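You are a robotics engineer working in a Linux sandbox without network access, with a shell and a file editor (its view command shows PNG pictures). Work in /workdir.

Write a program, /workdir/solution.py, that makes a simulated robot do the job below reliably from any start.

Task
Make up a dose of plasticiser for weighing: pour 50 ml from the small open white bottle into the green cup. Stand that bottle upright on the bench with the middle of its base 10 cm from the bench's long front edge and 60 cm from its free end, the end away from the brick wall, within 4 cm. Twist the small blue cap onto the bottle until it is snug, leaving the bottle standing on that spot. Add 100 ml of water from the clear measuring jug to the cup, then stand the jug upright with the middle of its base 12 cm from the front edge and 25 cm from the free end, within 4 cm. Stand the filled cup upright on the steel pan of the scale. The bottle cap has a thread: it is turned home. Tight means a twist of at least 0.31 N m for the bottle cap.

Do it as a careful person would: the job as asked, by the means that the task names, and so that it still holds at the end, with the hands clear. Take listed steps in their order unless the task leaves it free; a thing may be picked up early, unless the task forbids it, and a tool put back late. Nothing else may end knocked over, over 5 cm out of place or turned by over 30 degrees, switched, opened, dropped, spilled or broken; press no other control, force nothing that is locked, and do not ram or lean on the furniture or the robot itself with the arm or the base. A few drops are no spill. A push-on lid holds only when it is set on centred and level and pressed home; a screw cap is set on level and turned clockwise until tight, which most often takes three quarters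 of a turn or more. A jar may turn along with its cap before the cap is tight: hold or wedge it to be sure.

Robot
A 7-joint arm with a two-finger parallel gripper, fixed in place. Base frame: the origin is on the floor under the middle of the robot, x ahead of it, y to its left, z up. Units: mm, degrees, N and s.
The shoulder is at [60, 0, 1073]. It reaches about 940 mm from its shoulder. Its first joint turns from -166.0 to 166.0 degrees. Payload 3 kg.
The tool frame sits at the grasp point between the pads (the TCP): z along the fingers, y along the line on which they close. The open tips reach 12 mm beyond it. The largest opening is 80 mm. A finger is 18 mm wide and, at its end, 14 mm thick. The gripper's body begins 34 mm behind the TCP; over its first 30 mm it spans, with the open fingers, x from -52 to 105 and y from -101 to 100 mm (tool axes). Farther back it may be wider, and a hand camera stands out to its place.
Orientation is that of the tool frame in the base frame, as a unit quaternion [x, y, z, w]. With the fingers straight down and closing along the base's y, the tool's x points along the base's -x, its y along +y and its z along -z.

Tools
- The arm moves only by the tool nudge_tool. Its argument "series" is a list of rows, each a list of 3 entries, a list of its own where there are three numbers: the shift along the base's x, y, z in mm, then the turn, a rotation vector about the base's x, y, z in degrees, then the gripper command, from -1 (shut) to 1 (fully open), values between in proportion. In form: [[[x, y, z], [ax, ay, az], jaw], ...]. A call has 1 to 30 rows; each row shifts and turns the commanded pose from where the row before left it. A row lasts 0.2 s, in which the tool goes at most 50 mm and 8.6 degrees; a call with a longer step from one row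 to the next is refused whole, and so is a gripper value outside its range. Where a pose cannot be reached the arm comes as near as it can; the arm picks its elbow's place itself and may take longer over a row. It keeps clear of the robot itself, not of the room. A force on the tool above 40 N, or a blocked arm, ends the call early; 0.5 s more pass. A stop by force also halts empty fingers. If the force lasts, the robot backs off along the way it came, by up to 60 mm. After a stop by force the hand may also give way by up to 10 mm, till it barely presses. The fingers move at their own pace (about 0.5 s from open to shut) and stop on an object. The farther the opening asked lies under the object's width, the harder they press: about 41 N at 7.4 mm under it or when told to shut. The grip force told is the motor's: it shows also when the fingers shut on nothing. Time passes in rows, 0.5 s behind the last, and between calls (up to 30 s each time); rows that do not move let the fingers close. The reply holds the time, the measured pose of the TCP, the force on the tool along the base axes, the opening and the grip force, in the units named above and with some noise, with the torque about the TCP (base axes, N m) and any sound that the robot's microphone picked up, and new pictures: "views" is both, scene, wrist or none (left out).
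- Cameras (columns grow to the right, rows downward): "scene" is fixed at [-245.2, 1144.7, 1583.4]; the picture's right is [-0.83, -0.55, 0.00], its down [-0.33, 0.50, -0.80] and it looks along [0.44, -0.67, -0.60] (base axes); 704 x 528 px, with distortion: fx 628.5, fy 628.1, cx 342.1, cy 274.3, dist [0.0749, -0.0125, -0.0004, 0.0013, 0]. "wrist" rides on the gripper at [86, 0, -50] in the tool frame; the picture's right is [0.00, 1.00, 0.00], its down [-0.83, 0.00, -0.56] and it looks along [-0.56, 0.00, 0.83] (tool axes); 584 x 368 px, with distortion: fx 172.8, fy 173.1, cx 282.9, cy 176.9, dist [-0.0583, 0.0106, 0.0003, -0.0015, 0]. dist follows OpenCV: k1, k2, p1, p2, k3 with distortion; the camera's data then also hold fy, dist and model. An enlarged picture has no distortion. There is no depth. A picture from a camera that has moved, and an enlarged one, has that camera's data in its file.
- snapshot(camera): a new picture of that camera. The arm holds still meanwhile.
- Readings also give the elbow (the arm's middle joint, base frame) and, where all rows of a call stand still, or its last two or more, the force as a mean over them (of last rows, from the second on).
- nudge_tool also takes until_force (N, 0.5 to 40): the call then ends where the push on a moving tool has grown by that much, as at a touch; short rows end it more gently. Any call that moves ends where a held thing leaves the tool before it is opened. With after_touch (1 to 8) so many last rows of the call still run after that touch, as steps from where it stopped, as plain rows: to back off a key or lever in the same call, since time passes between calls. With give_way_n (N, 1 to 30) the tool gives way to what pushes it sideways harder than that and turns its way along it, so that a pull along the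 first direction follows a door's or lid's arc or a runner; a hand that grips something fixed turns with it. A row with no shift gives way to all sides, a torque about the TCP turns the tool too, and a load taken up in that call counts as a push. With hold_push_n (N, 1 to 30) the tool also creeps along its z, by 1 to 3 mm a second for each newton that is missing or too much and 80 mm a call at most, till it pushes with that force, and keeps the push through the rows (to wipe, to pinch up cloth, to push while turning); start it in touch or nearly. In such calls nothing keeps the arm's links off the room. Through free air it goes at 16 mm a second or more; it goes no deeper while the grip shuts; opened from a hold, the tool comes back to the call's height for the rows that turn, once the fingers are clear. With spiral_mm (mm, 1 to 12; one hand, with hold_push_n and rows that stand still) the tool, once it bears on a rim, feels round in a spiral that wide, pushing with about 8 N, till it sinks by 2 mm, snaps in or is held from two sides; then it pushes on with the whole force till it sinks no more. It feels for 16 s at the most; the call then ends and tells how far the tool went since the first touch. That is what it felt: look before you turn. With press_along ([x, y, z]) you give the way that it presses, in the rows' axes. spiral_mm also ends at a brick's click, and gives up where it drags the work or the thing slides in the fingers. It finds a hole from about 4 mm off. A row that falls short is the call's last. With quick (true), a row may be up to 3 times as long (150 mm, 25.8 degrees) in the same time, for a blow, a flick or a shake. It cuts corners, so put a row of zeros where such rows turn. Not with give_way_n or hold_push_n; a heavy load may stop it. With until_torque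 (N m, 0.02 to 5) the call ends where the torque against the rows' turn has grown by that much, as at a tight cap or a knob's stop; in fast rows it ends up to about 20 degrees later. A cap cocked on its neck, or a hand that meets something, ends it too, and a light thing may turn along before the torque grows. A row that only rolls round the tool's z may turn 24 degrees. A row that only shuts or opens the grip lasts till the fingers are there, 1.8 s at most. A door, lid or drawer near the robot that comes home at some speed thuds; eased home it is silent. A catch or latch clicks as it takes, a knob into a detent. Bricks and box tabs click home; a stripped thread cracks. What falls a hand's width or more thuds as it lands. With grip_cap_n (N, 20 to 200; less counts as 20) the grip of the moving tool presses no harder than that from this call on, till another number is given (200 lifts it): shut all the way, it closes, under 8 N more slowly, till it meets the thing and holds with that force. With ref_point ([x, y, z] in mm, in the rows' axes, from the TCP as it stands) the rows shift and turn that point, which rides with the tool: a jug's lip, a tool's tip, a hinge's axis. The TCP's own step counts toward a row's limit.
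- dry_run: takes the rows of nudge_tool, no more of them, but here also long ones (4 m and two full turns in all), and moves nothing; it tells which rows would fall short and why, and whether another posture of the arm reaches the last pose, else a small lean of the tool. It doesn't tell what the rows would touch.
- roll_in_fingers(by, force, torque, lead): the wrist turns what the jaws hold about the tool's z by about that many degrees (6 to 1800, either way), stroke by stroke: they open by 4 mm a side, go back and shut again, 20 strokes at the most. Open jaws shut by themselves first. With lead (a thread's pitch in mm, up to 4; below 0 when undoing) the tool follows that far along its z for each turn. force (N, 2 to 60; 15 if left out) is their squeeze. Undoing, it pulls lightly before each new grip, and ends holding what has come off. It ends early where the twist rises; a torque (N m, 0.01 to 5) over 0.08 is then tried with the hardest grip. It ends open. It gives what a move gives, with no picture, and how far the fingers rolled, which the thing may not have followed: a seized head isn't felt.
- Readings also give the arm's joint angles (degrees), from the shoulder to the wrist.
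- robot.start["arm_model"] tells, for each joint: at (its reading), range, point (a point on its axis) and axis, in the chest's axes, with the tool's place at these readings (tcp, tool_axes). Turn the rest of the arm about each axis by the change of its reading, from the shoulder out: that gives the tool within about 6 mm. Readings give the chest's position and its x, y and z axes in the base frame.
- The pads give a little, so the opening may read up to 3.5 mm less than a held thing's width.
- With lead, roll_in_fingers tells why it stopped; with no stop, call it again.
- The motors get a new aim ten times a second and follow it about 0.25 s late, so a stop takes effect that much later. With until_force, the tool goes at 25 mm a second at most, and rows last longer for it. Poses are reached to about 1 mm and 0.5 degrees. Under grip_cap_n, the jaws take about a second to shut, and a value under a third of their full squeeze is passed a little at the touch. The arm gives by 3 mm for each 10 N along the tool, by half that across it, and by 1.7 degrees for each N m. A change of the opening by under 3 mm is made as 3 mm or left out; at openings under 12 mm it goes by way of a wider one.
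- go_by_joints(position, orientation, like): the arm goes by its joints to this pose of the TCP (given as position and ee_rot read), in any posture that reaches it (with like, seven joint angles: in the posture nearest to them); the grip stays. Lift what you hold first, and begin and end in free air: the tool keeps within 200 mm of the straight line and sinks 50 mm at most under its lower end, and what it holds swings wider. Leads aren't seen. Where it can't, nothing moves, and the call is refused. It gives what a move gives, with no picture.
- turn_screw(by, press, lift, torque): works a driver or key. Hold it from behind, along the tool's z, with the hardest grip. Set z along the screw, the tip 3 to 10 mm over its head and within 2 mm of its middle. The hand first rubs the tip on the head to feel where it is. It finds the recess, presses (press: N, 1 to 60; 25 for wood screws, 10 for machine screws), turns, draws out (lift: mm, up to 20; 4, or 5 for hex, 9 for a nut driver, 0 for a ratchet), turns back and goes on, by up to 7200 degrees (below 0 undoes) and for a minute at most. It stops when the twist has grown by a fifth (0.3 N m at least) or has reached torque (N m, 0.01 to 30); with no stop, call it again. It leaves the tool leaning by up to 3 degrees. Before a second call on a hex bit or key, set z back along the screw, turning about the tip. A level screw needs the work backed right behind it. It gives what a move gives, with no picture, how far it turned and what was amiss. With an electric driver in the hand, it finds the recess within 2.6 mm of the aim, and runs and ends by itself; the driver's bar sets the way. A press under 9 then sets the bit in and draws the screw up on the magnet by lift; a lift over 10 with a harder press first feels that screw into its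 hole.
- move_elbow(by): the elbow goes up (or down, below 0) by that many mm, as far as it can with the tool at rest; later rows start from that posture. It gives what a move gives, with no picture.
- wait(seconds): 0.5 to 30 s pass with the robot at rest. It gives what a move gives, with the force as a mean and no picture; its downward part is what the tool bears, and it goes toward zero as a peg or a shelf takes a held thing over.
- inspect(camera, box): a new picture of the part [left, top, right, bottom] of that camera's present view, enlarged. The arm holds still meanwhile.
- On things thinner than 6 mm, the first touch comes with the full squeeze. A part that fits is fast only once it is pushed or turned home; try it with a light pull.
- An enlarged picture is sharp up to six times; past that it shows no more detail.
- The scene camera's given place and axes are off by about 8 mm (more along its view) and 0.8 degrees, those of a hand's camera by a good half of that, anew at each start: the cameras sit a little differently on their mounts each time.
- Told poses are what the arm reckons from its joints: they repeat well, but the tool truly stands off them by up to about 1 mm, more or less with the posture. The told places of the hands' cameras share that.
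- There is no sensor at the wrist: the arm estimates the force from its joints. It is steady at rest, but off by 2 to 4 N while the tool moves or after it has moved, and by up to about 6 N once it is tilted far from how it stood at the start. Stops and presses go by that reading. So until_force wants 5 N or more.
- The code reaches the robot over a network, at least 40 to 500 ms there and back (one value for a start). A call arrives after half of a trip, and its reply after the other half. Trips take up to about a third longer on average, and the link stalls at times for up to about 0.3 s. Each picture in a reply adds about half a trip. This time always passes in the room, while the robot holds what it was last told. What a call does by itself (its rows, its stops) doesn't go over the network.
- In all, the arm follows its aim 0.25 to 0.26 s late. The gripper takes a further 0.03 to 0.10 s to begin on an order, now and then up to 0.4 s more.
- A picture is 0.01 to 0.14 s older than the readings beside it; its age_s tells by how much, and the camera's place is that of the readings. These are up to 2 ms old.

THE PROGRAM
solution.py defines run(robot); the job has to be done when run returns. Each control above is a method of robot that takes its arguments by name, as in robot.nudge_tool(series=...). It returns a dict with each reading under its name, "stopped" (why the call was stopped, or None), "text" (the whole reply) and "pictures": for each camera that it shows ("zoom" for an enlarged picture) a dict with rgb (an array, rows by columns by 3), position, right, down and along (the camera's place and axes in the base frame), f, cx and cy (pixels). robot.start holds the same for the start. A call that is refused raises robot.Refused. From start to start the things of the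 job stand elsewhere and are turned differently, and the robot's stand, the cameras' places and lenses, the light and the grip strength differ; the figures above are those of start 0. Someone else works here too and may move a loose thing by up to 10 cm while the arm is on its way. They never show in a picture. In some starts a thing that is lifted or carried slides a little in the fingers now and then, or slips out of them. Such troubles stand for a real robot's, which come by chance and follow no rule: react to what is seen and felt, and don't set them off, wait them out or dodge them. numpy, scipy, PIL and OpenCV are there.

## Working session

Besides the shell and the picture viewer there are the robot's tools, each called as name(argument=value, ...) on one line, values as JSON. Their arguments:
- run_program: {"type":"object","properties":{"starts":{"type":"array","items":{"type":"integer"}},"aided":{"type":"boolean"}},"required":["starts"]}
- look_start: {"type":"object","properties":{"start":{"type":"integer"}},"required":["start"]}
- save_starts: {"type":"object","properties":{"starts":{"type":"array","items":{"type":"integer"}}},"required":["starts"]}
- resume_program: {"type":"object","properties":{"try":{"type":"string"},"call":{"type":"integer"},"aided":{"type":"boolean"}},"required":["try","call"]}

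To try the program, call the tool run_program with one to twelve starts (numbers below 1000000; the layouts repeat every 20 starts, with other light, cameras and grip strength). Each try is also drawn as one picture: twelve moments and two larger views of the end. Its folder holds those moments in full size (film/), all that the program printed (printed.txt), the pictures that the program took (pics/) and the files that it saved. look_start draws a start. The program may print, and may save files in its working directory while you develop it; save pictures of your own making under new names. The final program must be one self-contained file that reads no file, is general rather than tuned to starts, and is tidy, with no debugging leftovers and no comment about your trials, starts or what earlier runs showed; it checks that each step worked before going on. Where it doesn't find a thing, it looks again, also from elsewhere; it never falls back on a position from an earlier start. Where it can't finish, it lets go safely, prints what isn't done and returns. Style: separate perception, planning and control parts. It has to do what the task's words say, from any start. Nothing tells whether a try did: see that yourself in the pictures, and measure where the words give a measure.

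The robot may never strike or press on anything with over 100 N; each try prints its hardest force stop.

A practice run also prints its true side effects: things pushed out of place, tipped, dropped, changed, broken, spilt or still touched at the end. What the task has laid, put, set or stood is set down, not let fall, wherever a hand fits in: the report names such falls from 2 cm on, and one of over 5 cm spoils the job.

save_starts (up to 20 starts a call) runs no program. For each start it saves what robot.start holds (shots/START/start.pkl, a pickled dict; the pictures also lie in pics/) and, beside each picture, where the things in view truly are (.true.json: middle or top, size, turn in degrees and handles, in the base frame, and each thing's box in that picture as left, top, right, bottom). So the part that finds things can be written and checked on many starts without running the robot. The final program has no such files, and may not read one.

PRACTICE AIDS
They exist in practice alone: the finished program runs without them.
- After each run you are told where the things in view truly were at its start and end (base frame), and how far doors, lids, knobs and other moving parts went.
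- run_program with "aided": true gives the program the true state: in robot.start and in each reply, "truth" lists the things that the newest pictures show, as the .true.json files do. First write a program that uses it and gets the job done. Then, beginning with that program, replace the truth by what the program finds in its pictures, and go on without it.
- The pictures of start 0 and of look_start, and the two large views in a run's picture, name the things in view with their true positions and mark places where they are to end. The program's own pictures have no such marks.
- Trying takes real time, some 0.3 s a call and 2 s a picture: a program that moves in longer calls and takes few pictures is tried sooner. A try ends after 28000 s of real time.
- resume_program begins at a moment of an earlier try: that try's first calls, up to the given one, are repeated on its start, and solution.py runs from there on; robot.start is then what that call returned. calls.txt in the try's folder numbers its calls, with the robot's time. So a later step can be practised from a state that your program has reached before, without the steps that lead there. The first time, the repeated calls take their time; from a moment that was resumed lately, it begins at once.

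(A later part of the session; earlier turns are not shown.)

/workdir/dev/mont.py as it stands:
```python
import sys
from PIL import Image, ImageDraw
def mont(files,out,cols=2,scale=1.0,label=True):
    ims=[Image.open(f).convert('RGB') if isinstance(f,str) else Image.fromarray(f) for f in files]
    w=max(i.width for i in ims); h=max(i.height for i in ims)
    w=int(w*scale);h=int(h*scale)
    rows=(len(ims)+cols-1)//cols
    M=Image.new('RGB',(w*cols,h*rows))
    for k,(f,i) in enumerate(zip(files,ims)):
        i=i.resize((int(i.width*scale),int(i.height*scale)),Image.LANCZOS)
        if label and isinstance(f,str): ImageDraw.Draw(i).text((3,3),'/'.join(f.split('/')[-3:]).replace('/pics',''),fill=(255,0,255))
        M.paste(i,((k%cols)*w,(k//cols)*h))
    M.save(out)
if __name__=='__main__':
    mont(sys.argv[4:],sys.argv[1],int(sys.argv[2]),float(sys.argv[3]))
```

```bash
cd /workdir; ls; ls src dev runs; cat src/10_model.py; cat src/30_plan.py; cat src/40_control.py
```

```text
dev
pics
runs
shots
solution.py
src
start0
dev:
__pycache__
base.py
cal.py
geo.py
kin.py
lib.py
m0.npy
mont.py

runs:
002_start0
003_start0
004_start0
005_start0
006_start0
007_start0

src:
10_model.py
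30_plan.py
40_control.py
"""Dose plasticiser and water into the green cup, cap the bottle and stand the cup on the scale.

The file has five parts: the known shapes, perception, planning, control, and the job itself.
Lengths are in mm, angles in degrees (joint angles in radians), volumes in ml.
"""
import copy
import itertools

import cv2
import numpy as np
from scipy.ndimage import map_coordinates
from scipy.optimize import least_squares
from scipy.spatial.transform import Rotation

# ======================================================================================
# The task and the shapes of its things
# ======================================================================================

PLASTICISER_DOSE = 50.0
WATER_DOSE = 100.0
BOTTLE_SPOT = (600.0, 100.0)        # from the bench's free end, from its front edge
JUG_SPOT = (250.0, 120.0)
SPOT_TOLERANCE = 40.0
TIGHT = 0.31                        # N m

BENCH_Z = 850.0
PAN_Z = 955.0
PAN_SIZE = (296.0, 220.0)

# Outlines of the round things as (radius, height) from the foot up.
OUTLINE = {
    "bottle": np.array([[35.0, 0.0], [35.0, 113.0], [16.0, 144.0], [16.0, 165.0]]),
    "cup": np.array([[39.0, 0.0], [52.0, 85.0]]),
    "jug": np.array([[50.0, 0.0], [60.0, 145.0]]),
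    "cap": np.array([[19.0, 0.0], [19.0, 16.0]]),
}
HEIGHT = {name: outline[-1, 1] for name, outline in OUTLINE.items()}
JUG_SPOUT = 70.5                    # the spout's tip from the jug's axis
JUG_HANDLE = (89.0, 102.5, 10.0)    # inner and outer face from the axis, half width
JUG_HANDLE_Z = (27.0, 138.0)

UP = np.array([0.0, 0.0, 1.0])


class Trouble(Exception):
    """A step did not work out."""


def heading(angle):
    """Level unit vector(s) at this angle from the base's x."""
    angle = np.radians(angle)
    return np.stack([np.cos(angle), np.sin(angle), np.zeros_like(angle)], -1)


def bearing(vector):
    return float(np.degrees(np.arctan2(vector[1], vector[0])))


def wrap(angle):
    return (angle + 180.0) % 360.0 - 180.0


def pose(position=(0.0, 0.0, 0.0), turn=(0.0, 0.0, 0.0)):
    """4 x 4 pose from a position and a rotation vector."""
    result = np.eye(4)
    result[:3, :3] = Rotation.from_rotvec(turn, degrees=True).as_matrix()
    result[:3, 3] = position
    return result


def stance(keys):
    """Pose(s) of a vessel from (x, y, z, yaw, tilt): its foot, where it pours to, how far it leans."""
    keys = np.asarray(keys, float)
    yaw, tilt = np.radians(keys[..., 3]), np.radians(keys[..., 4])
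    cy, sy, ct, st = np.cos(yaw), np.sin(yaw), np.cos(tilt), np.sin(tilt)
    result = np.zeros(keys.shape[:-1] + (4, 4))
    result[..., :3, 0] = np.stack([cy * ct, sy * ct, -st], -1)
    result[..., :3, 1] = np.stack([-sy, cy, 0 * cy], -1)
    result[..., :3, 2] = np.stack([cy * st, sy * st, ct], -1)
    result[..., :3, 3] = keys[..., :3]
    result[..., 3, 3] = 1.0
    return result


def carried(frame, points):
    """Points given in a frame, expressed in that frame's parent."""
    return np.asarray(points, float) @ frame[:3, :3].T + frame[:3, 3]


def turn_between(start, end):
    """Rotation vector(s) in the base's axes that lead from one pose to the other."""
    relative = end[..., :3, :3] @ np.swapaxes(start[..., :3, :3], -1, -2)
    return Rotation.from_matrix(relative.reshape(-1, 3, 3)).as_rotvec(degrees=True).reshape(relative.shape[:-1])


def blend(start, end, shares):
    """Poses on the straight way between two poses."""
    shares = np.asarray(shares, float)[:, None]
    result = np.tile(np.eye(4), (len(shares), 1, 1))
    result[:, :3, 3] = start[..., :3, 3] + shares * (end[..., :3, 3] - start[..., :3, 3])
    result[:, :3, :3] = (Rotation.from_rotvec(shares * turn_between(start, end), degrees=True).as_matrix()
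                         @ start[..., :3, :3])
    return result


def circle(radius, count, start=0.0, end=360.0):
    return radius * heading(np.linspace(start, end, count, endpoint=False))


class Bench:
    """The bench's own axes: u from the free end along the front edge, v from that edge inward."""

    def __init__(self, corner, yaw):
        self.yaw = yaw
        self.frame = pose([corner[0], corner[1], BENCH_Z], [0.0, 0.0, yaw])

    def point(self, u, v, height=0.0):
        return carried(self.frame, [u, v, height])

    def local(self, points):
        return (np.asarray(points) - self.frame[:3, 3]) @ self.frame[:3, :3]


class Scene:
    """What is known of the workplace: the bench, the pan's middle, and each thing's foot and yaw."""

    def __init__(self, bench=None):
        self.bench = bench
        self.pan = None
        self.foot = {}
        self.yaw = {}


# ======================================================================================
# Planning
# ======================================================================================

LINKS = ((0, 333, 0), (0, 0, -90), (0, 316, 90), (82.5, 0, 90), (-82.5, 384, -90), (0, 0, 90), (88, 0, 90))
JOINT_SIGN = np.array([1, 1, 1, -1, 1, -1, 1.0])
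JOINT_ZERO = np.radians([0, 0, 0, 0, 0, 180, 45])
JOINT_RANGE = np.radians([[-164, 164], [-99, 99], [-164, 164], [6, 174], [-164, 164], [-33, 179], [-209, 119]])
ARM_FOOT = np.array([60.0, 0.0, 740.0])
STAND_POLE = np.array([-160.0, 170.0])
WRIST_TO_TCP = pose([0, 0, 207], [0, 0, 135])
WRIST_CAMERA = pose([86, 0, -50], [0, -34.3, 0]) @ pose(turn=[0, 0, 90])

# Balls (x, y, z, radius) that cover the arm, by the frame that carries them; frame 7 is the tool.
ARM_BALLS = {
    2: [[0, 0, -90, 65], [82, 45, 0, 62]],
    3: [[0, 0, 45, 62], [-82, 90, 0, 62]],
    4: [[0, 0, -220, 60], [0, 65, -140, 45], [0, 90, -70, 42], [0, 80, 0, 54], [0, 20, 0, 54]],
    5: [[0, 0, 0, 56], [88, 35, 0, 50], [88, -15, 0, 50]],
    6: [[0, 0, 75, 48], [45, 45, 82, 32]],
}
HAND_BALLS = np.array([[x, y, z, 22.0] for x in (-11, 11) for y in (-81, -40, 0, 40, 81) for z in (-55, -90)]
                      + [[86, 0, -55, 24], [52, 0, -78, 16], [-35, 0, -75, 20]], float)
FINGER_BALLS = np.array([[0, 7, 3, 10], [0, 10, -12, 11], [0, 15, -26, 13]], float)

GOOD_JOINT_MARGIN = 20.0
GOOD_CLEARANCE = 25.0
LEAST_SAFETY = 0.12


def chain(joints):
    """Frames of the seven links and the tool for a batch of postures: (n, 8, 4, 4)."""
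    angles = np.atleast_2d(joints) * JOINT_SIGN + JOINT_ZERO
    frames = np.empty((len(angles), 8, 4, 4))
    frame = pose(ARM_FOOT)
    for index, (reach, rise, twist) in enumerate(LINKS):
        ct, st = np.cos(np.radians(twist)), np.sin(np.radians(twist))
        c, s = np.cos(angles[:, index]), np.sin(angles[:, index])
        link = np.zeros((len(angles), 4, 4))
        link[:, 0, 0], link[:, 0, 1], link[:, 0, 3] = c, -s, reach
        link[:, 1, 0], link[:, 1, 1], link[:, 1, 2], link[:, 1, 3] = s * ct, c * ct, -st, -st * rise
        link[:, 2, 0], link[:, 2, 1], link[:, 2, 2], link[:, 2, 3] = s * st, c * st, ct, ct * rise
        link[:, 3, 3] = 1.0
        frame = frames[:, index] = frame @ link
    frames[:, 7] = frame @ WRIST_TO_TCP
    return frames


def step_toward(joints, targets, damping=1e-4):
    """One least-motion step of each posture toward its tool pose, and the miss before it."""
    frames = chain(joints)
    tool = frames[:, 7]
    axes = frames[:, :7, :3, 2] * JOINT_SIGN[:, None]
    levers = (tool[:, None, :3, 3] - frames[:, :7, :3, 3]) / 1000.0
    columns = np.concatenate([np.cross(axes, levers), axes], 2)
    miss = np.concatenate([(targets[..., :3, 3] - tool[:, :3, 3]) / 1000.0,
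                           np.radians(turn_between(tool, targets))], 1)
    gram = np.swapaxes(columns, 1, 2) @ columns + damping * np.eye(6)
    step = (columns @ np.linalg.solve(gram, miss[..., None]))[..., 0]
    step *= np.minimum(1.0, 0.5 / (np.abs(step).max(1, keepdims=True) + 1e-9))
    return joints + step, np.linalg.norm(miss, axis=1)


def joint_margin(joints):
    return np.degrees(np.minimum(joints - JOINT_RANGE[:, 0], JOINT_RANGE[:, 1] - joints).min(-1))


def postures(targets):
    """Different elbow-up postures that reach these tool poses: (index of the pose, joints)."""
    seeds = np.radians([[swing, 10, -swing, 110, roll, 70, 0] for swing in (-45, 0, 45) for roll in (-100, 0, 100)])
    index = np.repeat(np.arange(len(targets)), len(seeds))
    joints = np.tile(seeds, (len(targets), 1))
    offset = targets[index, :3, 3] - 207.0 * targets[index, :3, 2] - ARM_FOOT
    joints[:, 0] += np.arctan2(offset[:, 1], offset[:, 0])
    across = np.swapaxes(chain(joints)[:, 7, :3, :3], 1, 2) @ targets[index, :3, :3]
    joints[:, 6] += np.arctan2(across[:, 1, 0] - across[:, 0, 1], across[:, 0, 0] + across[:, 1, 1])
    for _ in range(25):
        joints, miss = step_toward(joints, targets[index], 1e-3)
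    middle = JOINT_RANGE.mean(1)
    joints = middle + np.radians(wrap(np.degrees(joints - middle)))
    kept = []
    for i in np.flatnonzero((miss < 2e-3) & (joint_margin(joints) > 3.0) & (np.abs(joints[:, 2]) < 1.5)):
        if all(index[i] != index[k] or np.abs(joints[i] - joints[k]).max() > 0.4 for k in kept[-len(seeds):]):
            kept.append(i)
    return index[kept], joints[kept]


def body_balls(name):
    """Balls that cover a thing, in its own frame."""
    outline = OUTLINE[name]
    balls = []
    for height in np.linspace(12.0, max(HEIGHT[name] - 12.0, 12.0), max(1, int(HEIGHT[name] / 35))):
        radius = np.interp(height, outline[:, 1], outline[:, 0])
        balls += [[x, y, height, 14.0] for x, y, _ in circle(radius - 12.0, 8)]
    if name == "jug":
        balls += [[-96.0, 0, height, 12.0] for height in (37, 70, 100, 128)] + [[JUG_SPOUT - 10, 0, 137, 11.0]]
    return np.array(balls)


class Planner:
    """Rates tool paths by how the arm would follow them, and finds safe ways through free air."""

    def __init__(self, scene):
        self.scene = scene

    def distance(self, points, ignore=()):
        """Distance of points from the furniture, the clutter and the job's things."""
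        scene = self.scene
        result = np.hypot(*(points[..., :2] - STAND_POLE).T).T - 50.0
        if scene.bench is None:
            return np.minimum(result, points[..., 2] - BENCH_Z - 200.0)
        local = scene.bench.local(points)
        far = 1e4
        if scene.pan is None:
            boxes = [(-far, far, 250.0, far, 110.0), (-far, far, 450.0, far, 300.0), (-far, far, 640.0, far, 425.0)]
        else:
            u, v, _ = scene.bench.local(scene.pan)
            boxes = [(-far, far, v - 300, far, 60.0),            # the row of bricks and tools
                     (u - 130, u + 45, v - 297, far, 86.0),      # the brush in that row
                     (u - 165, u + 165, v - 205, far, 106.0),    # the scale
                     (u + 175, far, v - 90, far, 300.0),         # the pump and the control box
                     (-far, u - 180, v + 60, far, 275.0),        # the spray bottle
                     (-far, far, v + 115, far, 425.0)]           # the scale's display
        if "pan" in ignore:
            del boxes[2]
        if "bench" not in ignore:
            boxes.append((0.0, far, 0.0, far, 0.0))
        for u0, u1, v0, v1, top in boxes:
            du = np.maximum(np.maximum(u0 - local[..., 0], local[..., 0] - u1), 0.0)
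            dv = np.maximum(np.maximum(v0 - local[..., 1], local[..., 1] - v1), 0.0)
            dz = np.maximum(local[..., 2] - top, 0.0)
            result = np.minimum(result, np.sqrt(du * du + dv * dv + dz * dz))
        for name, foot in scene.foot.items():
            if name in ignore:
                continue
            posts = [(foot, OUTLINE[name], HEIGHT[name] + (6.0 if name == "bottle" else 0.0))]
            if name == "jug":
                spout = heading(scene.yaw[name])
                posts += [(foot - 92.0 * spout, np.array([[13.0, 0.0]]), JUG_HANDLE_Z[1]),
                          (foot + 50.0 * spout, np.array([[0.0, 110.0], [21.0, 145.0]]), HEIGHT[name])]
            for centre, outline, top in posts:
                offset = points - centre
                side = np.hypot(offset[..., 0], offset[..., 1]) - np.interp(offset[..., 2], outline[:, 1], outline[:, 0])
                result = np.minimum(result, np.hypot(np.maximum(side, 0.0), np.maximum(offset[..., 2] - top, 0.0)))
        return result

    def clearance(self, joints, opening, load=None, touching=()):
        """Least room round the arm, hand and load; hand and load may touch what is named."""
        frames = chain(joints)

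        def placed(frame, balls):
            balls = np.asarray(balls, float)
            return balls[:, :3] @ np.swapaxes(frames[:, frame, :3, :3], 1, 2) + frames[:, None, frame, :3, 3], balls[:, 3]

        def from_own_body(centres):
            offset = centres - ARM_FOOT
            return np.hypot(np.hypot(offset[..., 0], offset[..., 1]), np.maximum(offset[..., 2] - 350.0, 0.0)) - 115.0

        held = tuple(name for name in touching if name not in ("bench", "pan"))
        fingers = FINGER_BALLS + [0.0, opening / 2, 0.0, 0.0]
        groups = [(frame, balls, ()) for frame, balls in ARM_BALLS.items()]
        groups += [(7, HAND_BALLS, held), (7, np.vstack([fingers, fingers * [1, -1, 1, 1]]), touching)]
        if load is not None:
            groups.append((7, load, touching))
        room = np.full(len(frames), np.inf)
        for frame, balls, ignore in groups:
            centres, radii = placed(frame, balls)
            distance = self.distance(centres, ignore)
            if frame >= 5:
                distance = np.minimum(distance, from_own_body(centres))
            room = np.minimum(room, (distance - radii).min(1))
        return room

    def follow(self, joints, paths, opening, load=None, touching=()):
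        """Let each posture follow its path (n, steps, 4, 4). Gives safety (1 is ample), end joints, travel."""
        joints = np.array(np.atleast_2d(joints))
        safety, travel = np.ones(len(joints)), np.zeros(len(joints))
        for step in range(paths.shape[1]):
            live = np.flatnonzero(safety > -1.0)
            if not len(live):
                break
            now = joints[live]
            for _ in range(3):
                now, miss = step_toward(now, paths[live, step])
            stride = np.degrees(np.abs(now - joints[live]).max(1))
            safety[live] = np.min([safety[live], joint_margin(now) / GOOD_JOINT_MARGIN,
                                   (np.degrees(now[:, 3]) - 30.0) / GOOD_JOINT_MARGIN,
                                   self.clearance(now, opening, load, touching) / GOOD_CLEARANCE,
                                   (40.0 - stride) / 20.0, np.where(miss < 4e-3, 1.0, -2.0)], axis=0)
            joints[live] = now
            travel[live] += stride
        return safety, joints, travel

    def sweep(self, start, ends, opening, load=None):
        """Safety of straight moves in joint space from one posture to each of several."""
        ends = np.atleast_2d(ends)
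        shares = np.linspace(0.0, 1.0, 25)[1:, None, None]
        way = (start + shares * (ends - start)).reshape(-1, 7)
        room = self.clearance(way, opening, load).reshape(len(shares), -1).min(0)
        return np.minimum(1.0, room / min(GOOD_CLEARANCE, max(self.clearance(start, opening, load)[0], 5.0)))

    def way(self, start, end, opening):
        """Postures to pass through from one posture to another, or None."""
        if self.sweep(start, end, opening)[0] > 0.95:
            return [end]
        vias = np.array([(1 - share) * start + share * end for share in (0.25, 0.5, 0.75)
                         for _ in range(6)])
        vias[:, 1] -= np.radians(np.tile([10, 20, 30, 10, 20, 0], 3))
        vias[:, 3] -= np.radians(np.tile([10, 20, 30, 30, 45, 20], 3))
        safety = np.minimum(self.sweep(start, vias, opening), self.sweep(end, vias, opening))
        safety[joint_margin(vias) < 3.0] = -1.0
        best = int(np.argmax(safety))
        return [vias[best], end] if safety[best] > 0.6 else None


def key_path(keys, held, step=35.0, turn=9.0):
    """Tool paths (n, steps, 4, 4) that take a held thing through key stances (n, keys, 5)."""
    keys = np.asarray(keys, float)
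    pieces = []
    for index in range(keys.shape[1] - 1):
        change = keys[:, index + 1] - keys[:, index]
        count = max(np.linalg.norm(change[:, :3], axis=1).max() / step, np.abs(change[:, 3:]).max() / turn)
        shares = np.linspace(0.0, 1.0, int(np.ceil(count + 1e-6)) + 1)[1:, None]
        pieces.append(keys[:, index, None] + shares * change[:, None])
    return stance(np.concatenate(pieces, 1)) @ np.linalg.inv(held)


def load_balls(name, held):
    balls = body_balls(name)
    return np.column_stack([carried(held, balls[:, :3]), balls[:, 3]])


# ======================================================================================
# Control
# ======================================================================================

OPEN = 80.0
SHUT = 0.0


class Arm:
    """Moves the tool along paths and keeps track of the commanded pose."""

    def __init__(self, robot):
        self.robot = robot
        self.reading = robot.start
        self.aim = self.tool
        self.opening = robot.start["finger_gap"] if robot.start["gripper_force"] < 5.0 else SHUT

    @property
    def tool(self):
        return pose(self.reading["position"], Rotation.from_quat(self.reading["ee_rot"]).as_rotvec(degrees=True))

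    @property
    def joints(self):
        return np.radians(self.reading["joint angles"])

    @property
    def gap(self):
        return self.reading["finger_gap"]

    def send(self, poses, **options):
        """One row for each pose. Gives why the call ended early, or None."""
        jaw = float(np.clip(self.opening / 40.0 - 1.0, -1.0, 1.0))
        before = np.concatenate([self.aim[None], poses[:-1]])
        shifts, turns = poses[:, :3, 3] - before[:, :3, 3], turn_between(before, poses)
        rows = [[shift.round(3).tolist(), turn.round(3).tolist(), jaw] for shift, turn in zip(shifts, turns)]
        self.reading = self.robot.nudge_tool(series=rows, **options)
        cut = self.reading["stopped"] or ("out of reach" if "out of reach" in self.reading["text"] else None)
        self.aim = self.tool if cut or "hold_push_n" in options else poses[-1].copy()
        return cut

    def glide(self, path, speed=150.0, turn_speed=30.0):
        """Follow a path with a soft start and stop."""
        path = np.concatenate([self.aim[None], np.reshape(path, (-1, 4, 4))])
        spans = np.maximum(np.linalg.norm(np.diff(path[:, :3, 3], axis=0), axis=1) / speed,
                           np.linalg.norm(turn_between(path[:-1], path[1:]), axis=1) / turn_speed)
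        clock = np.concatenate([[0.0], np.cumsum(spans + 1e-6)])
        calls = int(np.ceil(clock[-1] / 5.4))
        count = int(np.ceil(clock[-1] / calls / 0.2)) + (2 if clock[-1] > 0.3 else 0)
        weights = np.minimum(1.0, np.minimum(np.arange(1, count + 1), np.arange(count, 0, -1)) / 3.0)
        for call in range(calls):
            times = (call + np.cumsum(weights) / weights.sum()) * clock[-1] / calls
            place = np.interp(times, clock, np.arange(len(path)))
            piece = np.minimum(place.astype(int), len(path) - 2)
            cut = self.send(blend(path[piece], path[piece + 1], place - piece))
            if cut:
                raise Trouble(f"a move was cut short ({cut})")

    def shift(self, offset, speed=100.0):
        self.glide(pose(offset) @ self.aim, speed)

    def press(self, offset, force=6.0, step=2.0):
        """Creep along an offset until the tool meets something; tells whether it did."""
        count = int(np.clip(np.ceil(np.linalg.norm(offset) / step), 1, 30))
        path = blend(self.aim, pose(offset) @ self.aim, np.arange(1, count + 1) / count)
        return self.send(path, until_force=force) is not None

    def grip(self, opening, **options):
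        self.opening = opening
        self.send(np.stack([self.aim] * 2), **options)

    def swing(self, way):
        """Go by the joints through these postures, in hops short enough to stay on the planned way."""
        for end in way:
            start = self.joints
            hops = int(np.ceil(np.abs(end - start).max() / np.radians(70.0) + 1e-6))
            for hop in range(1, hops + 1):
                joints = start + (end - start) * hop / hops
                target = chain(joints)[0, 7]
                self.reading = self.robot.go_by_joints(
                    position=target[:3, 3].tolist(), like=np.degrees(joints).tolist(),
                    orientation=Rotation.from_matrix(target[:3, :3]).as_quat().tolist())
                self.aim = self.tool
                if self.reading["stopped"]:
                    raise Trouble(f"a move was cut short ({self.reading['stopped']})")

    def rest(self, seconds):
        self.reading = self.robot.wait(seconds=float(seconds))
```

```bash
cd /workdir; cat dev/base.py; cat dev/geo.py; cat dev/cal.py; cat dev/lib.py; cat solution.py
```

```text
import numpy as np, pickle
from scipy.spatial.transform import Rotation as Rot
def pose(r): return np.array(r['position'],float), Rot.from_quat(r['ee_rot']).as_matrix()
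def frame(z,x):
    z=np.array(z,float); z/=np.linalg.norm(z); x=np.array(x,float); x=x-z*(x@z); x/=np.linalg.norm(x)
    return np.column_stack([x,np.cross(z,x),z])
def rv(v): return Rot.from_rotvec(np.radians(v)).as_matrix()
class Arm:
    def __init__(s,robot):
        s.r=robot; s.last=robot.start; s.jaw=1.0 if robot.start['finger_gap']>78 else -1.0
    @property
    def p(s): return pose(s.last)[0]
    @property
    def R(s): return pose(s.last)[1]
    def rows(s,rows,**k):
        s.last=s.r.nudge_tool(series=rows,**k)
        if s.last['stopped']: print('STOPPED',s.last['stopped'])
        if 'out of reach' in s.last['text']: print('SHORT',[l for l in s.last['text'].split('\n') if 'out of reach' in l])
        return s.last
    def move(s,p=None,R=None,step=40,astep=7,**k):
        p=s.p if p is None else np.array(p,float); R=s.R if R is None else R
        d=p-s.p; w=np.degrees(Rot.from_matrix(R@s.R.T).as_rotvec())
        n=max(1,int(np.ceil(max(np.linalg.norm(d)/step,np.linalg.norm(w)/astep))))
        rows=[[(d/n).tolist(),(w/n).tolist(),s.jaw]]*n
        for i in range(0,n,30):
            r=s.rows(rows[i:i+30],**k)
            if r['stopped']: break
        return r
    def grip(s,jaw,n=2,**k):
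        s.jaw=jaw
        return s.rows([[[0,0,0],[0,0,0],jaw]]*n,**k)
def brief(r): return {k:r.get(k) for k in ('t','position','force','wrist_torque','finger_gap','gripper_force','joint angles')}
def thing(r,name):
    for t in r.get('truth',[]):
        if t['name']==name: return t
class Log:
    def __init__(s,robot):
        s._r=robot; s.start=robot.start; s.Refused=robot.Refused; s.log=[('start',{},s._strip(robot.start))]
    def _strip(s,r):
        d={k:v for k,v in r.items() if k!='pictures'}
        d['cams']={c:{k:v for k,v in p.items() if k!='rgb'} for c,p in r.get('pictures',{}).items()}
        return d
    def __getattr__(s,n):
        f=getattr(s._r,n)
        def g(**k):
            r=f(**k); s.log.append((n,k,s._strip(r))); return r
        return g
    def save(s): pickle.dump(s.log,open('log.pkl','wb'))
CAM=np.array([86,0,-50.]); TILT=np.degrees(np.arctan2(.5634,.8262))
def view(cam,target,az):
    """tool pose with the camera at cam looking at target; az: heading (deg) of the picture's down"""
    al=np.array(target,float)-cam; al/=np.linalg.norm(al)
    d=np.array([np.cos(np.radians(az)),np.sin(np.radians(az)),0]); 
    if abs(al[2])<0.85: d=np.array([0,0,1.])*np.sign(d@al)+d*0
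    d=d-al*(al@d); d/=np.linalg.norm(d)
    s_,c_=.5634,.8262
    z=c_*al-s_*d; x=-s_*al-c_*d
    R=np.column_stack([x,np.cross(z,x),z]); return np.array(cam)-R@CAM,R
def hd(az): return np.array([np.cos(np.radians(az)),np.sin(np.radians(az)),0])
UP=np.array([0,0,1.])
def tool(az,pitch):
    """fingers along heading az, pitch deg below level, camera on top/front"""
    c,s=np.cos(np.radians(pitch)),np.sin(np.radians(pitch))
    return frame(c*hd(az)-s*UP, s*hd(az)+c*UP)
import numpy as np, cv2, json, pickle
from PIL import Image
from scipy.spatial.transform import Rotation as Rot
class Cam:
    def __init__(s,d):
        s.pos=np.array(d['position'],float)
        M=np.array([d['right'],d['down'],d['along']],float); u,_,vt=np.linalg.svd(M); s.R=u@vt
        s.K=np.array([[d['f'],0,d['cx']],[0,d.get('fy',d['f']),d['cy']],[0,0,1.]]); s.dist=np.array(d.get('dist',np.zeros(5)),float)
        s.rgb=d.get('rgb')
    def proj(s,P):
        P=np.asarray(P,float); c=(P-s.pos)@s.R.T
        x=c[...,0]/c[...,2]; y=c[...,1]/c[...,2]; r2=x*x+y*y; k1,k2,p1,p2,k3=s.dist
        g=1+k1*r2+k2*r2*r2+k3*r2**3
        xd=x*g+2*p1*x*y+p2*(r2+2*x*x); yd=y*g+p1*(r2+2*y*y)+2*p2*x*y
        return np.stack([s.K[0,0]*xd+s.K[0,2],s.K[1,1]*yd+s.K[1,2]],-1)
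    def ray(s,uv):
        uv=np.asarray(uv,float); sh=uv.shape[:-1]
        n=cv2.undistortPoints(uv.reshape(-1,1,2),s.K,s.dist).reshape(-1,2)
        return (np.c_[n,np.ones(len(n))]@s.R).reshape(sh+(3,))
    def plane(s,uv,z):
        d=s.ray(uv); return s.pos+d*((z-s.pos[2])/d[...,2])[...,None]
def load(f):
    d=json.load(open(f.replace('.png','.json'))); d['rgb']=np.array(Image.open(f).convert('RGB')); return Cam(d)
def truth(s):
    seen={}
    for c in ('scene','wrist'):
        for t in json.load(open(f'/workdir/shots/{s}/pics/000_{c}.true.json'))['things']: seen[t['name']]=t
    return seen
import sys; sys.path.insert(0,'/workdir/dev')
from geo import *
from scipy.optimize import least_squares
import copy, itertools
def fix(c,m):
    c=copy.copy(c); c.pos=c.pos+m[:3]@c.R; c.R=Rot.from_rotvec(m[3:6]/300).as_matrix().T@c.R; return c
def ortho(c,x0,y0,w,h,z=850,res=1.0):
    X,Y=np.meshgrid(x0+np.arange(int(w/res))*res,y0+np.arange(int(h/res))*res)
    P=np.dstack([X,Y,np.full_like(X,z)]); uv=c.proj(P).astype(np.float32)
    cc=(P-c.pos)@c.R.T; ok=(cc[...,2]>1)&(np.hypot(cc[...,0],cc[...,1])<2.2*cc[...,2]); uv[~ok]=-10
    return cv2.remap(c.rgb,uv[...,0],uv[...,1],cv2.INTER_CUBIC)
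def matches(a,b,x0,y0,w,h):
    A,B=[cv2.GaussianBlur(ortho(c,x0,y0,w,h).astype(np.float32),(0,0),1.0) for c in (a,b)]
    okA=A.sum(2)>0; okB=B.sum(2)>0
    A,B=[np.log(I[...,2]+8) for I in (A,B)]
    A,B=[I-cv2.GaussianBlur(I,(0,0),8) for I in (A,B)]
    m=cv2.erode((okA&okB).astype(np.uint8),np.ones((65,65),np.uint8),borderValue=0)
    out=[]
    for y in range(32,h-32,14):
      for x in range(32,w-32,14):
        if not m[y,x]: continue
        T=A[y-14:y+15,x-14:x+15]
        S=cv2.matchTemplate(B[y-32:y+33,x-32:x+33],T,cv2.TM_CCOEFF_NORMED); _,v,_,(i,j)=cv2.minMaxLoc(S)
        if v<0.8 or not(0<i<36 and 0<j<36): continue
        H=np.array([[S[j,i-1]+S[j,i+1]-2*v,(S[j+1,i+1]+S[j-1,i-1]-S[j+1,i-1]-S[j-1,i+1])/4],[0,S[j-1,i]+S[j+1,i]-2*v]]);H[1,0]=H[0,1]
        if np.linalg.eigvalsh(H).max()>-0.02: continue
        d=-np.linalg.solve(H,[(S[j,i+1]-S[j,i-1])/2,(S[j+1,i]-S[j-1,i])/2])
        out.append(np.r_[a.proj([x0+x,y0+y,850]),b.proj([x0+x+i-18+d[0],y0+y+j-18+d[1],850])])
    return np.array(out).reshape(-1,4)
def calib(cs,region=(-150,310,900,330),free_z=True):
    M=[(a,b,matches(a,b,*region)) for a,b in itertools.combinations(cs,2)]; M=[m for m in M if len(m[2])>3]
    def res(m):
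        z=850+(m[6] if free_z else 0)
        return np.concatenate([(fix(a,m).plane(u[:,:2],z)-fix(b,m).plane(u[:,2:],z))[:,:2].ravel() for a,b,u in M]+[m/20])
    m=least_squares(res,np.zeros(7),loss='soft_l1',f_scale=1).x
    m=least_squares(res,m,loss='cauchy',f_scale=0.5).x
    r=res(m); print('n',len(r)//2,'med',np.median(abs(r)).round(2),m.round(2)); return m
if __name__=='__main__':
    P='/workdir/runs/003_start0/pics/'
    L=lambda l:[load(P+f+'.png') for f in l]
    calib(L(['005_zoom','009_zoom','012_zoom']))
    calib(L(['004_wrist','008_wrist','011_wrist']))
    calib(L(['019_zoom','032_zoom','035_zoom']))
    m=calib(L(['005_zoom','009_zoom','012_zoom','016_zoom','019_zoom','023_zoom','032_zoom','035_zoom','041_zoom','044_zoom','050_zoom']))
    np.save('/workdir/dev/m0.npy',m)
    calib(L(['004_wrist','008_wrist','011_wrist','015_wrist','018_wrist','022_wrist','031_wrist','034_wrist','040_wrist','058_wrist']))
import glob
for _f in sorted(glob.glob('/workdir/src/*.py')): exec(compile(open(_f).read(),_f,'exec'))
import sys,os
sys.path.insert(0,'/workdir/dev')
from base import *
def run(robot):
    robot=Log(robot)
    try: go(robot)
    finally: robot.save()
def go(robot):
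    a=Arm(robot)
    def mf(s=0.5):
        r=robot.wait(seconds=s); a.last=r; return r['mean force'][2]
    def T(r,n): return [(t['centre'],t['tilt'],t['yaw']) for t in r['truth'] if t['name']==n]
    J=np.array([124.3,449,850.]); C=np.array([280,440,935.]); s=104
    rad=hd(s+90)
    R=frame(-UP-0.07*rad,-hd(s)); g=J+133*UP+58.3*rad
    a.move([280,440,1180]); a.move(g+120*UP,R); a.grip(-0.3); r=a.move(g,R,step=15,views='both'); print(brief(r))
    r=a.grip(-1,n=3); print(brief(r))
    off=a.R.T@(J-a.p); Rb=a.R.T
    r=a.move(a.p+120*UP,step=15,views='both'); print(brief(r),T(r,'measuring jug'))
    az2=100
    def pp(th,h=15,back=15):
        Rw=rv(np.cross(UP,hd(az2))*th)@rv(UP*(az2-s)); Rt=Rw@Rb.T
        lip=Rw@(145*UP+70.5*hd(s))
        base=C+(h+max(0,62-th)*2.2)*UP-back*hd(az2)-lip
        return base-Rt@off,Rt
    r=a.move(*pp(0,30,100),step=25)
    r=a.move(*pp(30,15,30),astep=4);r=a.move(*pp(50),astep=4,views='both'); print(brief(r),T(r,'measuring jug'))
    for th in range(58,78,2):
        r=a.move(*pp(th)); t0=r['t']
        f=[mf() for i in range(1)]
        r=robot.snapshot(camera='wrist')
        f+=[mf() for i in range(5)]
        print(th,T(r,'measuring jug'),f,round(a.last['t']-t0,1),a.last['joint angles'])
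        if th>=62:
            robot.inspect(camera='scene',box=[230,160,440,340])
            robot.snapshot(camera='wrist')
        if th>=72: break
    r=a.move(*pp(55,15,40),astep=4); print(brief(r))
    for i in range(4): robot.snapshot(camera='wrist'); mf(1.5)
    r=a.move(*pp(30,15,50),astep=4,views='both'); print(brief(r))
    r=a.move(*pp(0,30,100),astep=4,views='both'); print(brief(r),T(r,'measuring jug'))
    G=np.array([50,430,850.]); az3=120
    Rt=rv(UP*(az3-s))@Rb.T
    a.move(G+120*UP-Rt@off,Rt); a.move(G+12*UP-Rt@off,Rt,step=20)
    r=a.move(G-5*UP-Rt@off,Rt,step=2,until_force=6); print(brief(r))
    a.grip(-0.3); a.move(a.p+150*UP,step=15); a.grip(1)
    p,R=view(np.array([280,440,1100.]),[280,440,850],90); a.move(p+100*UP,R); a.move(p,R,views='wrist')
    robot.inspect(camera='wrist',box=[213,133,353,221])
    g=C+48*hd(-90)-12*UP
    R=rv([9,0,0])@tool(180,90)
    a.move(g+200*UP,R); a.grip(-0.2); r=a.move(g,R,step=10); print(brief(r))
    r=a.grip(-1,n=4); print(brief(r))
    r=a.move(g+170*UP,R,step=20,views='both'); print(brief(r),T(r,'mixing cup'))
    g=np.array([140,830-50,955+73.])
    r=a.move(g+50*UP,R,step=20); print(brief(r)); a.move(g+12*UP,R,step=20); r=a.move(g-8*UP,R,step=2,until_force=6); print(brief(r))
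    a.grip(-0.2); r=a.move(a.p+50*UP-10*hd(90))
    r=a.move([140,740,1200],tool(110,10))
    robot.inspect(camera='wrist',box=[140,0,430,180])
```

View /workdir/start0/pics/000_scene.png

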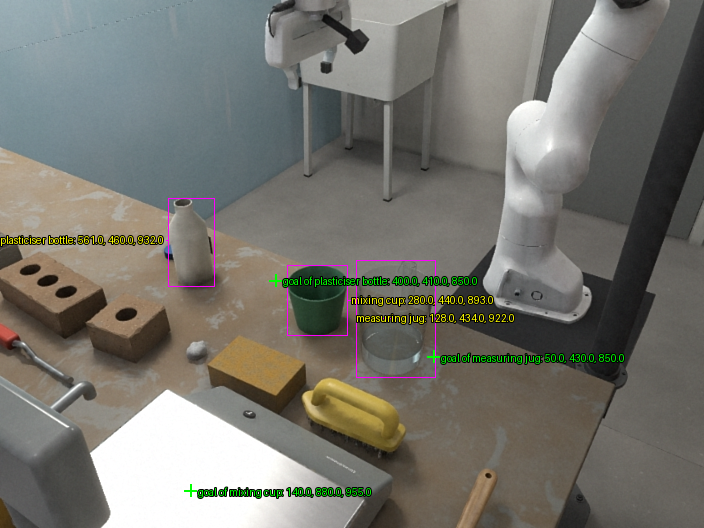

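View /workdir/start0/pics/000_wrist.png

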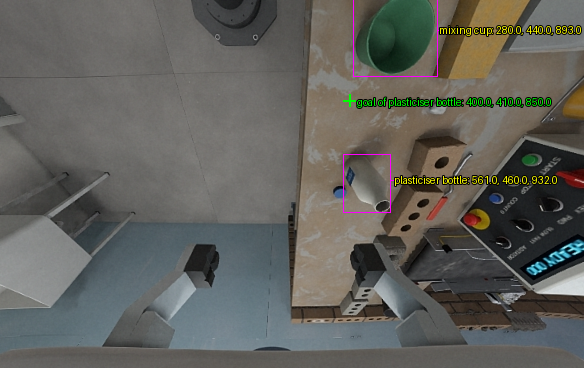

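```bash
cd /workdir; ls runs/006_start0 runs/006_start0/pics | grep -v json | tr '\n' ' '; cat runs/006_start0/printed.txt | cut -c1-260 | head -60
```

```text
runs/006_start0: calls.txt film film.png log.pkl pics printed.txt solution.py  runs/006_start0/pics: 000_scene.png 000_wrist.png 006_wrist.png 009_wrist.png 013_wrist.png 024_wrist.png 036_wrist.png 048_wrist.png 057_zoom.png 061_wrist.png 070_zoom.png 074_wrist.png 083_zoom.png 086_wrist.png 096_zoom.png 099_wrist.png 109_zoom.png 112_wrist.png 121_zoom.png 125_wrist.png 134_zoom.png 135_scene.png 135_wrist.png 136_scene.png 136_wrist.png 146_wrist.png 147_zoom.png 153_scene.png 153_wrist.png 160_wrist.png 161_zoom.png 66 [([349.0, 372.0, 969.0], 66, 45.0)] [-3.82, -3.81, -3.82, -3.81, -3.8, -3.8, -3.82, -3.83] 8.7
68 [([348.0, 372.0, 969.0], 68, 45.0)] [-2.36, -2.37, -2.36, -2.36, -2.36, -2.36, -2.37, -2.36] 8.8
70 [([349.0, 371.0, 969.0], 70, 45.0)] [-2.08, -2.1, -2.1, -2.09, -2.09, -2.09, -2.08, -2.08] 8.7
72 [([350.0, 372.0, 970.0], 72, 45.0)] [-2.48, -2.49, -2.49, -2.49, -2.51, -2.51, -2.52, -2.52] 8.8
74 [([349.0, 371.0, 971.0], 74, 45.0)] [-2.26, -2.23, -2.22, -2.23, -2.22, -2.22, -2.23, -2.23] 9.0
76 [([351.0, 370.0, 974.0], 76, 45.0)] [-2.06, -2.06, -2.06, -2.09, -2.1, -2.1, -2.11, -2.11] 8.7
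78 [([349.0, 371.0, 974.0], 78, 45.0)] [-2.57, -2.58, -2.58, -2.58, -2.56, -2.57, -2.55, -2.54] 8.7
80 [([350.0, 370.0, 976.0], 80, 45.0)] [-3.07, -3.08, -3.07, -3.06, -3.08, -3.09, -3.09, -3.12] 8.7
82 [([350.0, 371.0, 977.0], 82, 45.0)] [-3.22, -3.19, -3.16, -3.13, -3.12, -3.1, -3.08, -3.07] 8.8
84 [([350.0, 370.0, 978.0], 84, 45.0)] [-2.85, -2.79, -2.76, -2.73, -2.7, -2.71, -2.72, -2.7] 8.7
{'t': 113.0, 'position': [349.4, 372.0, 973.3], 'force': [-1.9, 1.8, -1.2], 'wrist_torque': [-0.16, -0.3, -0.08], 'finger_gap': 69.7, 'gripper_force': 40.6, 'joint angles': [39.0, -4.1, 6.9, 139.8, 31.8, 48.9, 68.5]}
{'t': 115.4, 'position': [307.6, 412.7, 1070.3], 'force': [-1.6, 3.4, -8.2], 'wrist_torque': [0.27, 0.12, -0.29], 'finger_gap': 69.7, 'gripper_force': 41.3, 'joint angles': [35.4, 0.1, -0.5, 134.8, 74.1, 88.7, 43.8]}
STOPPED stopped in row 6: the force on the tool changed by as much as was asked; the commanded pose now lies on the row's line, as far along as the tool got
{'t': 120.8, 'position': [411.8, 393.7, 930.0], 'force': [-2.3, 4.5, -1.7], 'wrist_torque': [0.13, -0.16, -0.3], 'finger_gap': 69.7, 'gripper_force': 40.7, 'joint angles': [37.5, 14.6, -7.2, 139.4, 103.6, 72.0, 26.5]}
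{'t': 139.6, 'position': [280.0, 392.0, 923.8], 'force': [-0.6, 1.8, 1.8], 'wrist_torque': [-0.3, -0.09, 0.09], 'finger_gap': 32.0, 'gripper_force': 0.0, 'joint angles': [54.3, -4.6, 6.3, 151.6, 11.5, 25.5, 50.6]}
{'t': 141.1, 'position': [279.9, 391.7, 923.9], 'force': [-0.3, 1.8, 1.5], 'wrist_torque': [-0.36, -0.12, 0.04], 'finger_gap': 2.2, 'gripper_force': 41.3, 'joint angles': [54.4, -4.7, 6.3, 151.6, 11.4, 25.5, 50.6]}
{'t': 143.5, 'position': [279.6, 391.7, 1093.1], 'force': [-0.3, 1.7, -1.3], 'wrist_torque': [-0.17, -0.07, -0.16], 'finger_gap': 1.9, 'gripper_force': 40.5, 'joint angles': [54.1, -22.2, 4.9, 140.6, 8.0, 54.1, 54.5]} [([280.0, 440.0, 1063.0], 1, 0.0)]
{'t': 147.0, 'position': [140.1, 780.0, 1078.1], 'force': [-1.5, 0.8, -0.8], 'wrist_torque': [-0.08, -0.28, -0.11], 'finger_gap': 1.9, 'gripper_force': 40.5, 'joint angles': [73.8, 43.0, 17.4, 57.7, -11.5, 71.8, 88.7]}
STOPPED stopped in row 9: the force on the tool changed by as much as was asked; the commanded pose now lies on the row's line, as far along as the tool got
{'t': 150.3, 'position': [139.8, 779.6, 1028.8], 'force': [-2.1, 1.6, 2.2], 'wrist_torque': [-0.2, -0.23, 0.0], 'finger_gap': 2.2, 'gripper_force': 40.8, 'joint angles': [73.2, 42.9, 17.0, 65.2, -11.9, 64.1, 89.3]}
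```

```bash
cd /workdir; P=runs/006_start0/pics; python3 dev/mont.py /tmp/m.png 3 1 $P/006_wrist.png $P/009_wrist.png $P/013_wrist.png $P/024_wrist.png $P/086_wrist.png $P/099_wrist.png $P/112_wrist.png $P/125_wrist.png $P/135_wrist.png $P/136_wrist.png $P/147_zoom.png $P/153_wrist.png; sed -n 1,30p runs/006_start0/calls.txt
```

```text
1 4.0 s nudge_tool
2 5.7 s nudge_tool
3 7.9 s nudge_tool
4 9.1 s nudge_tool
5 10.8 s nudge_tool
6 13.3 s nudge_tool
7 14.6 s nudge_tool
8 15.7 s nudge_tool
9 16.7 s wait
10 16.8 s snapshot
11 17.9 s wait
12 19.0 s wait
13 20.1 s wait
14 21.1 s wait
15 22.2 s wait
16 23.3 s wait
17 24.4 s wait
18 25.1 s nudge_tool
19 26.2 s wait
20 26.3 s snapshot
21 27.4 s wait
22 28.5 s wait
23 29.6 s wait
24 30.6 s wait
25 31.8 s wait
26 32.8 s wait
27 33.9 s wait
28 34.7 s nudge_tool
29 35.8 s wait
30 35.8 s snapshot
```

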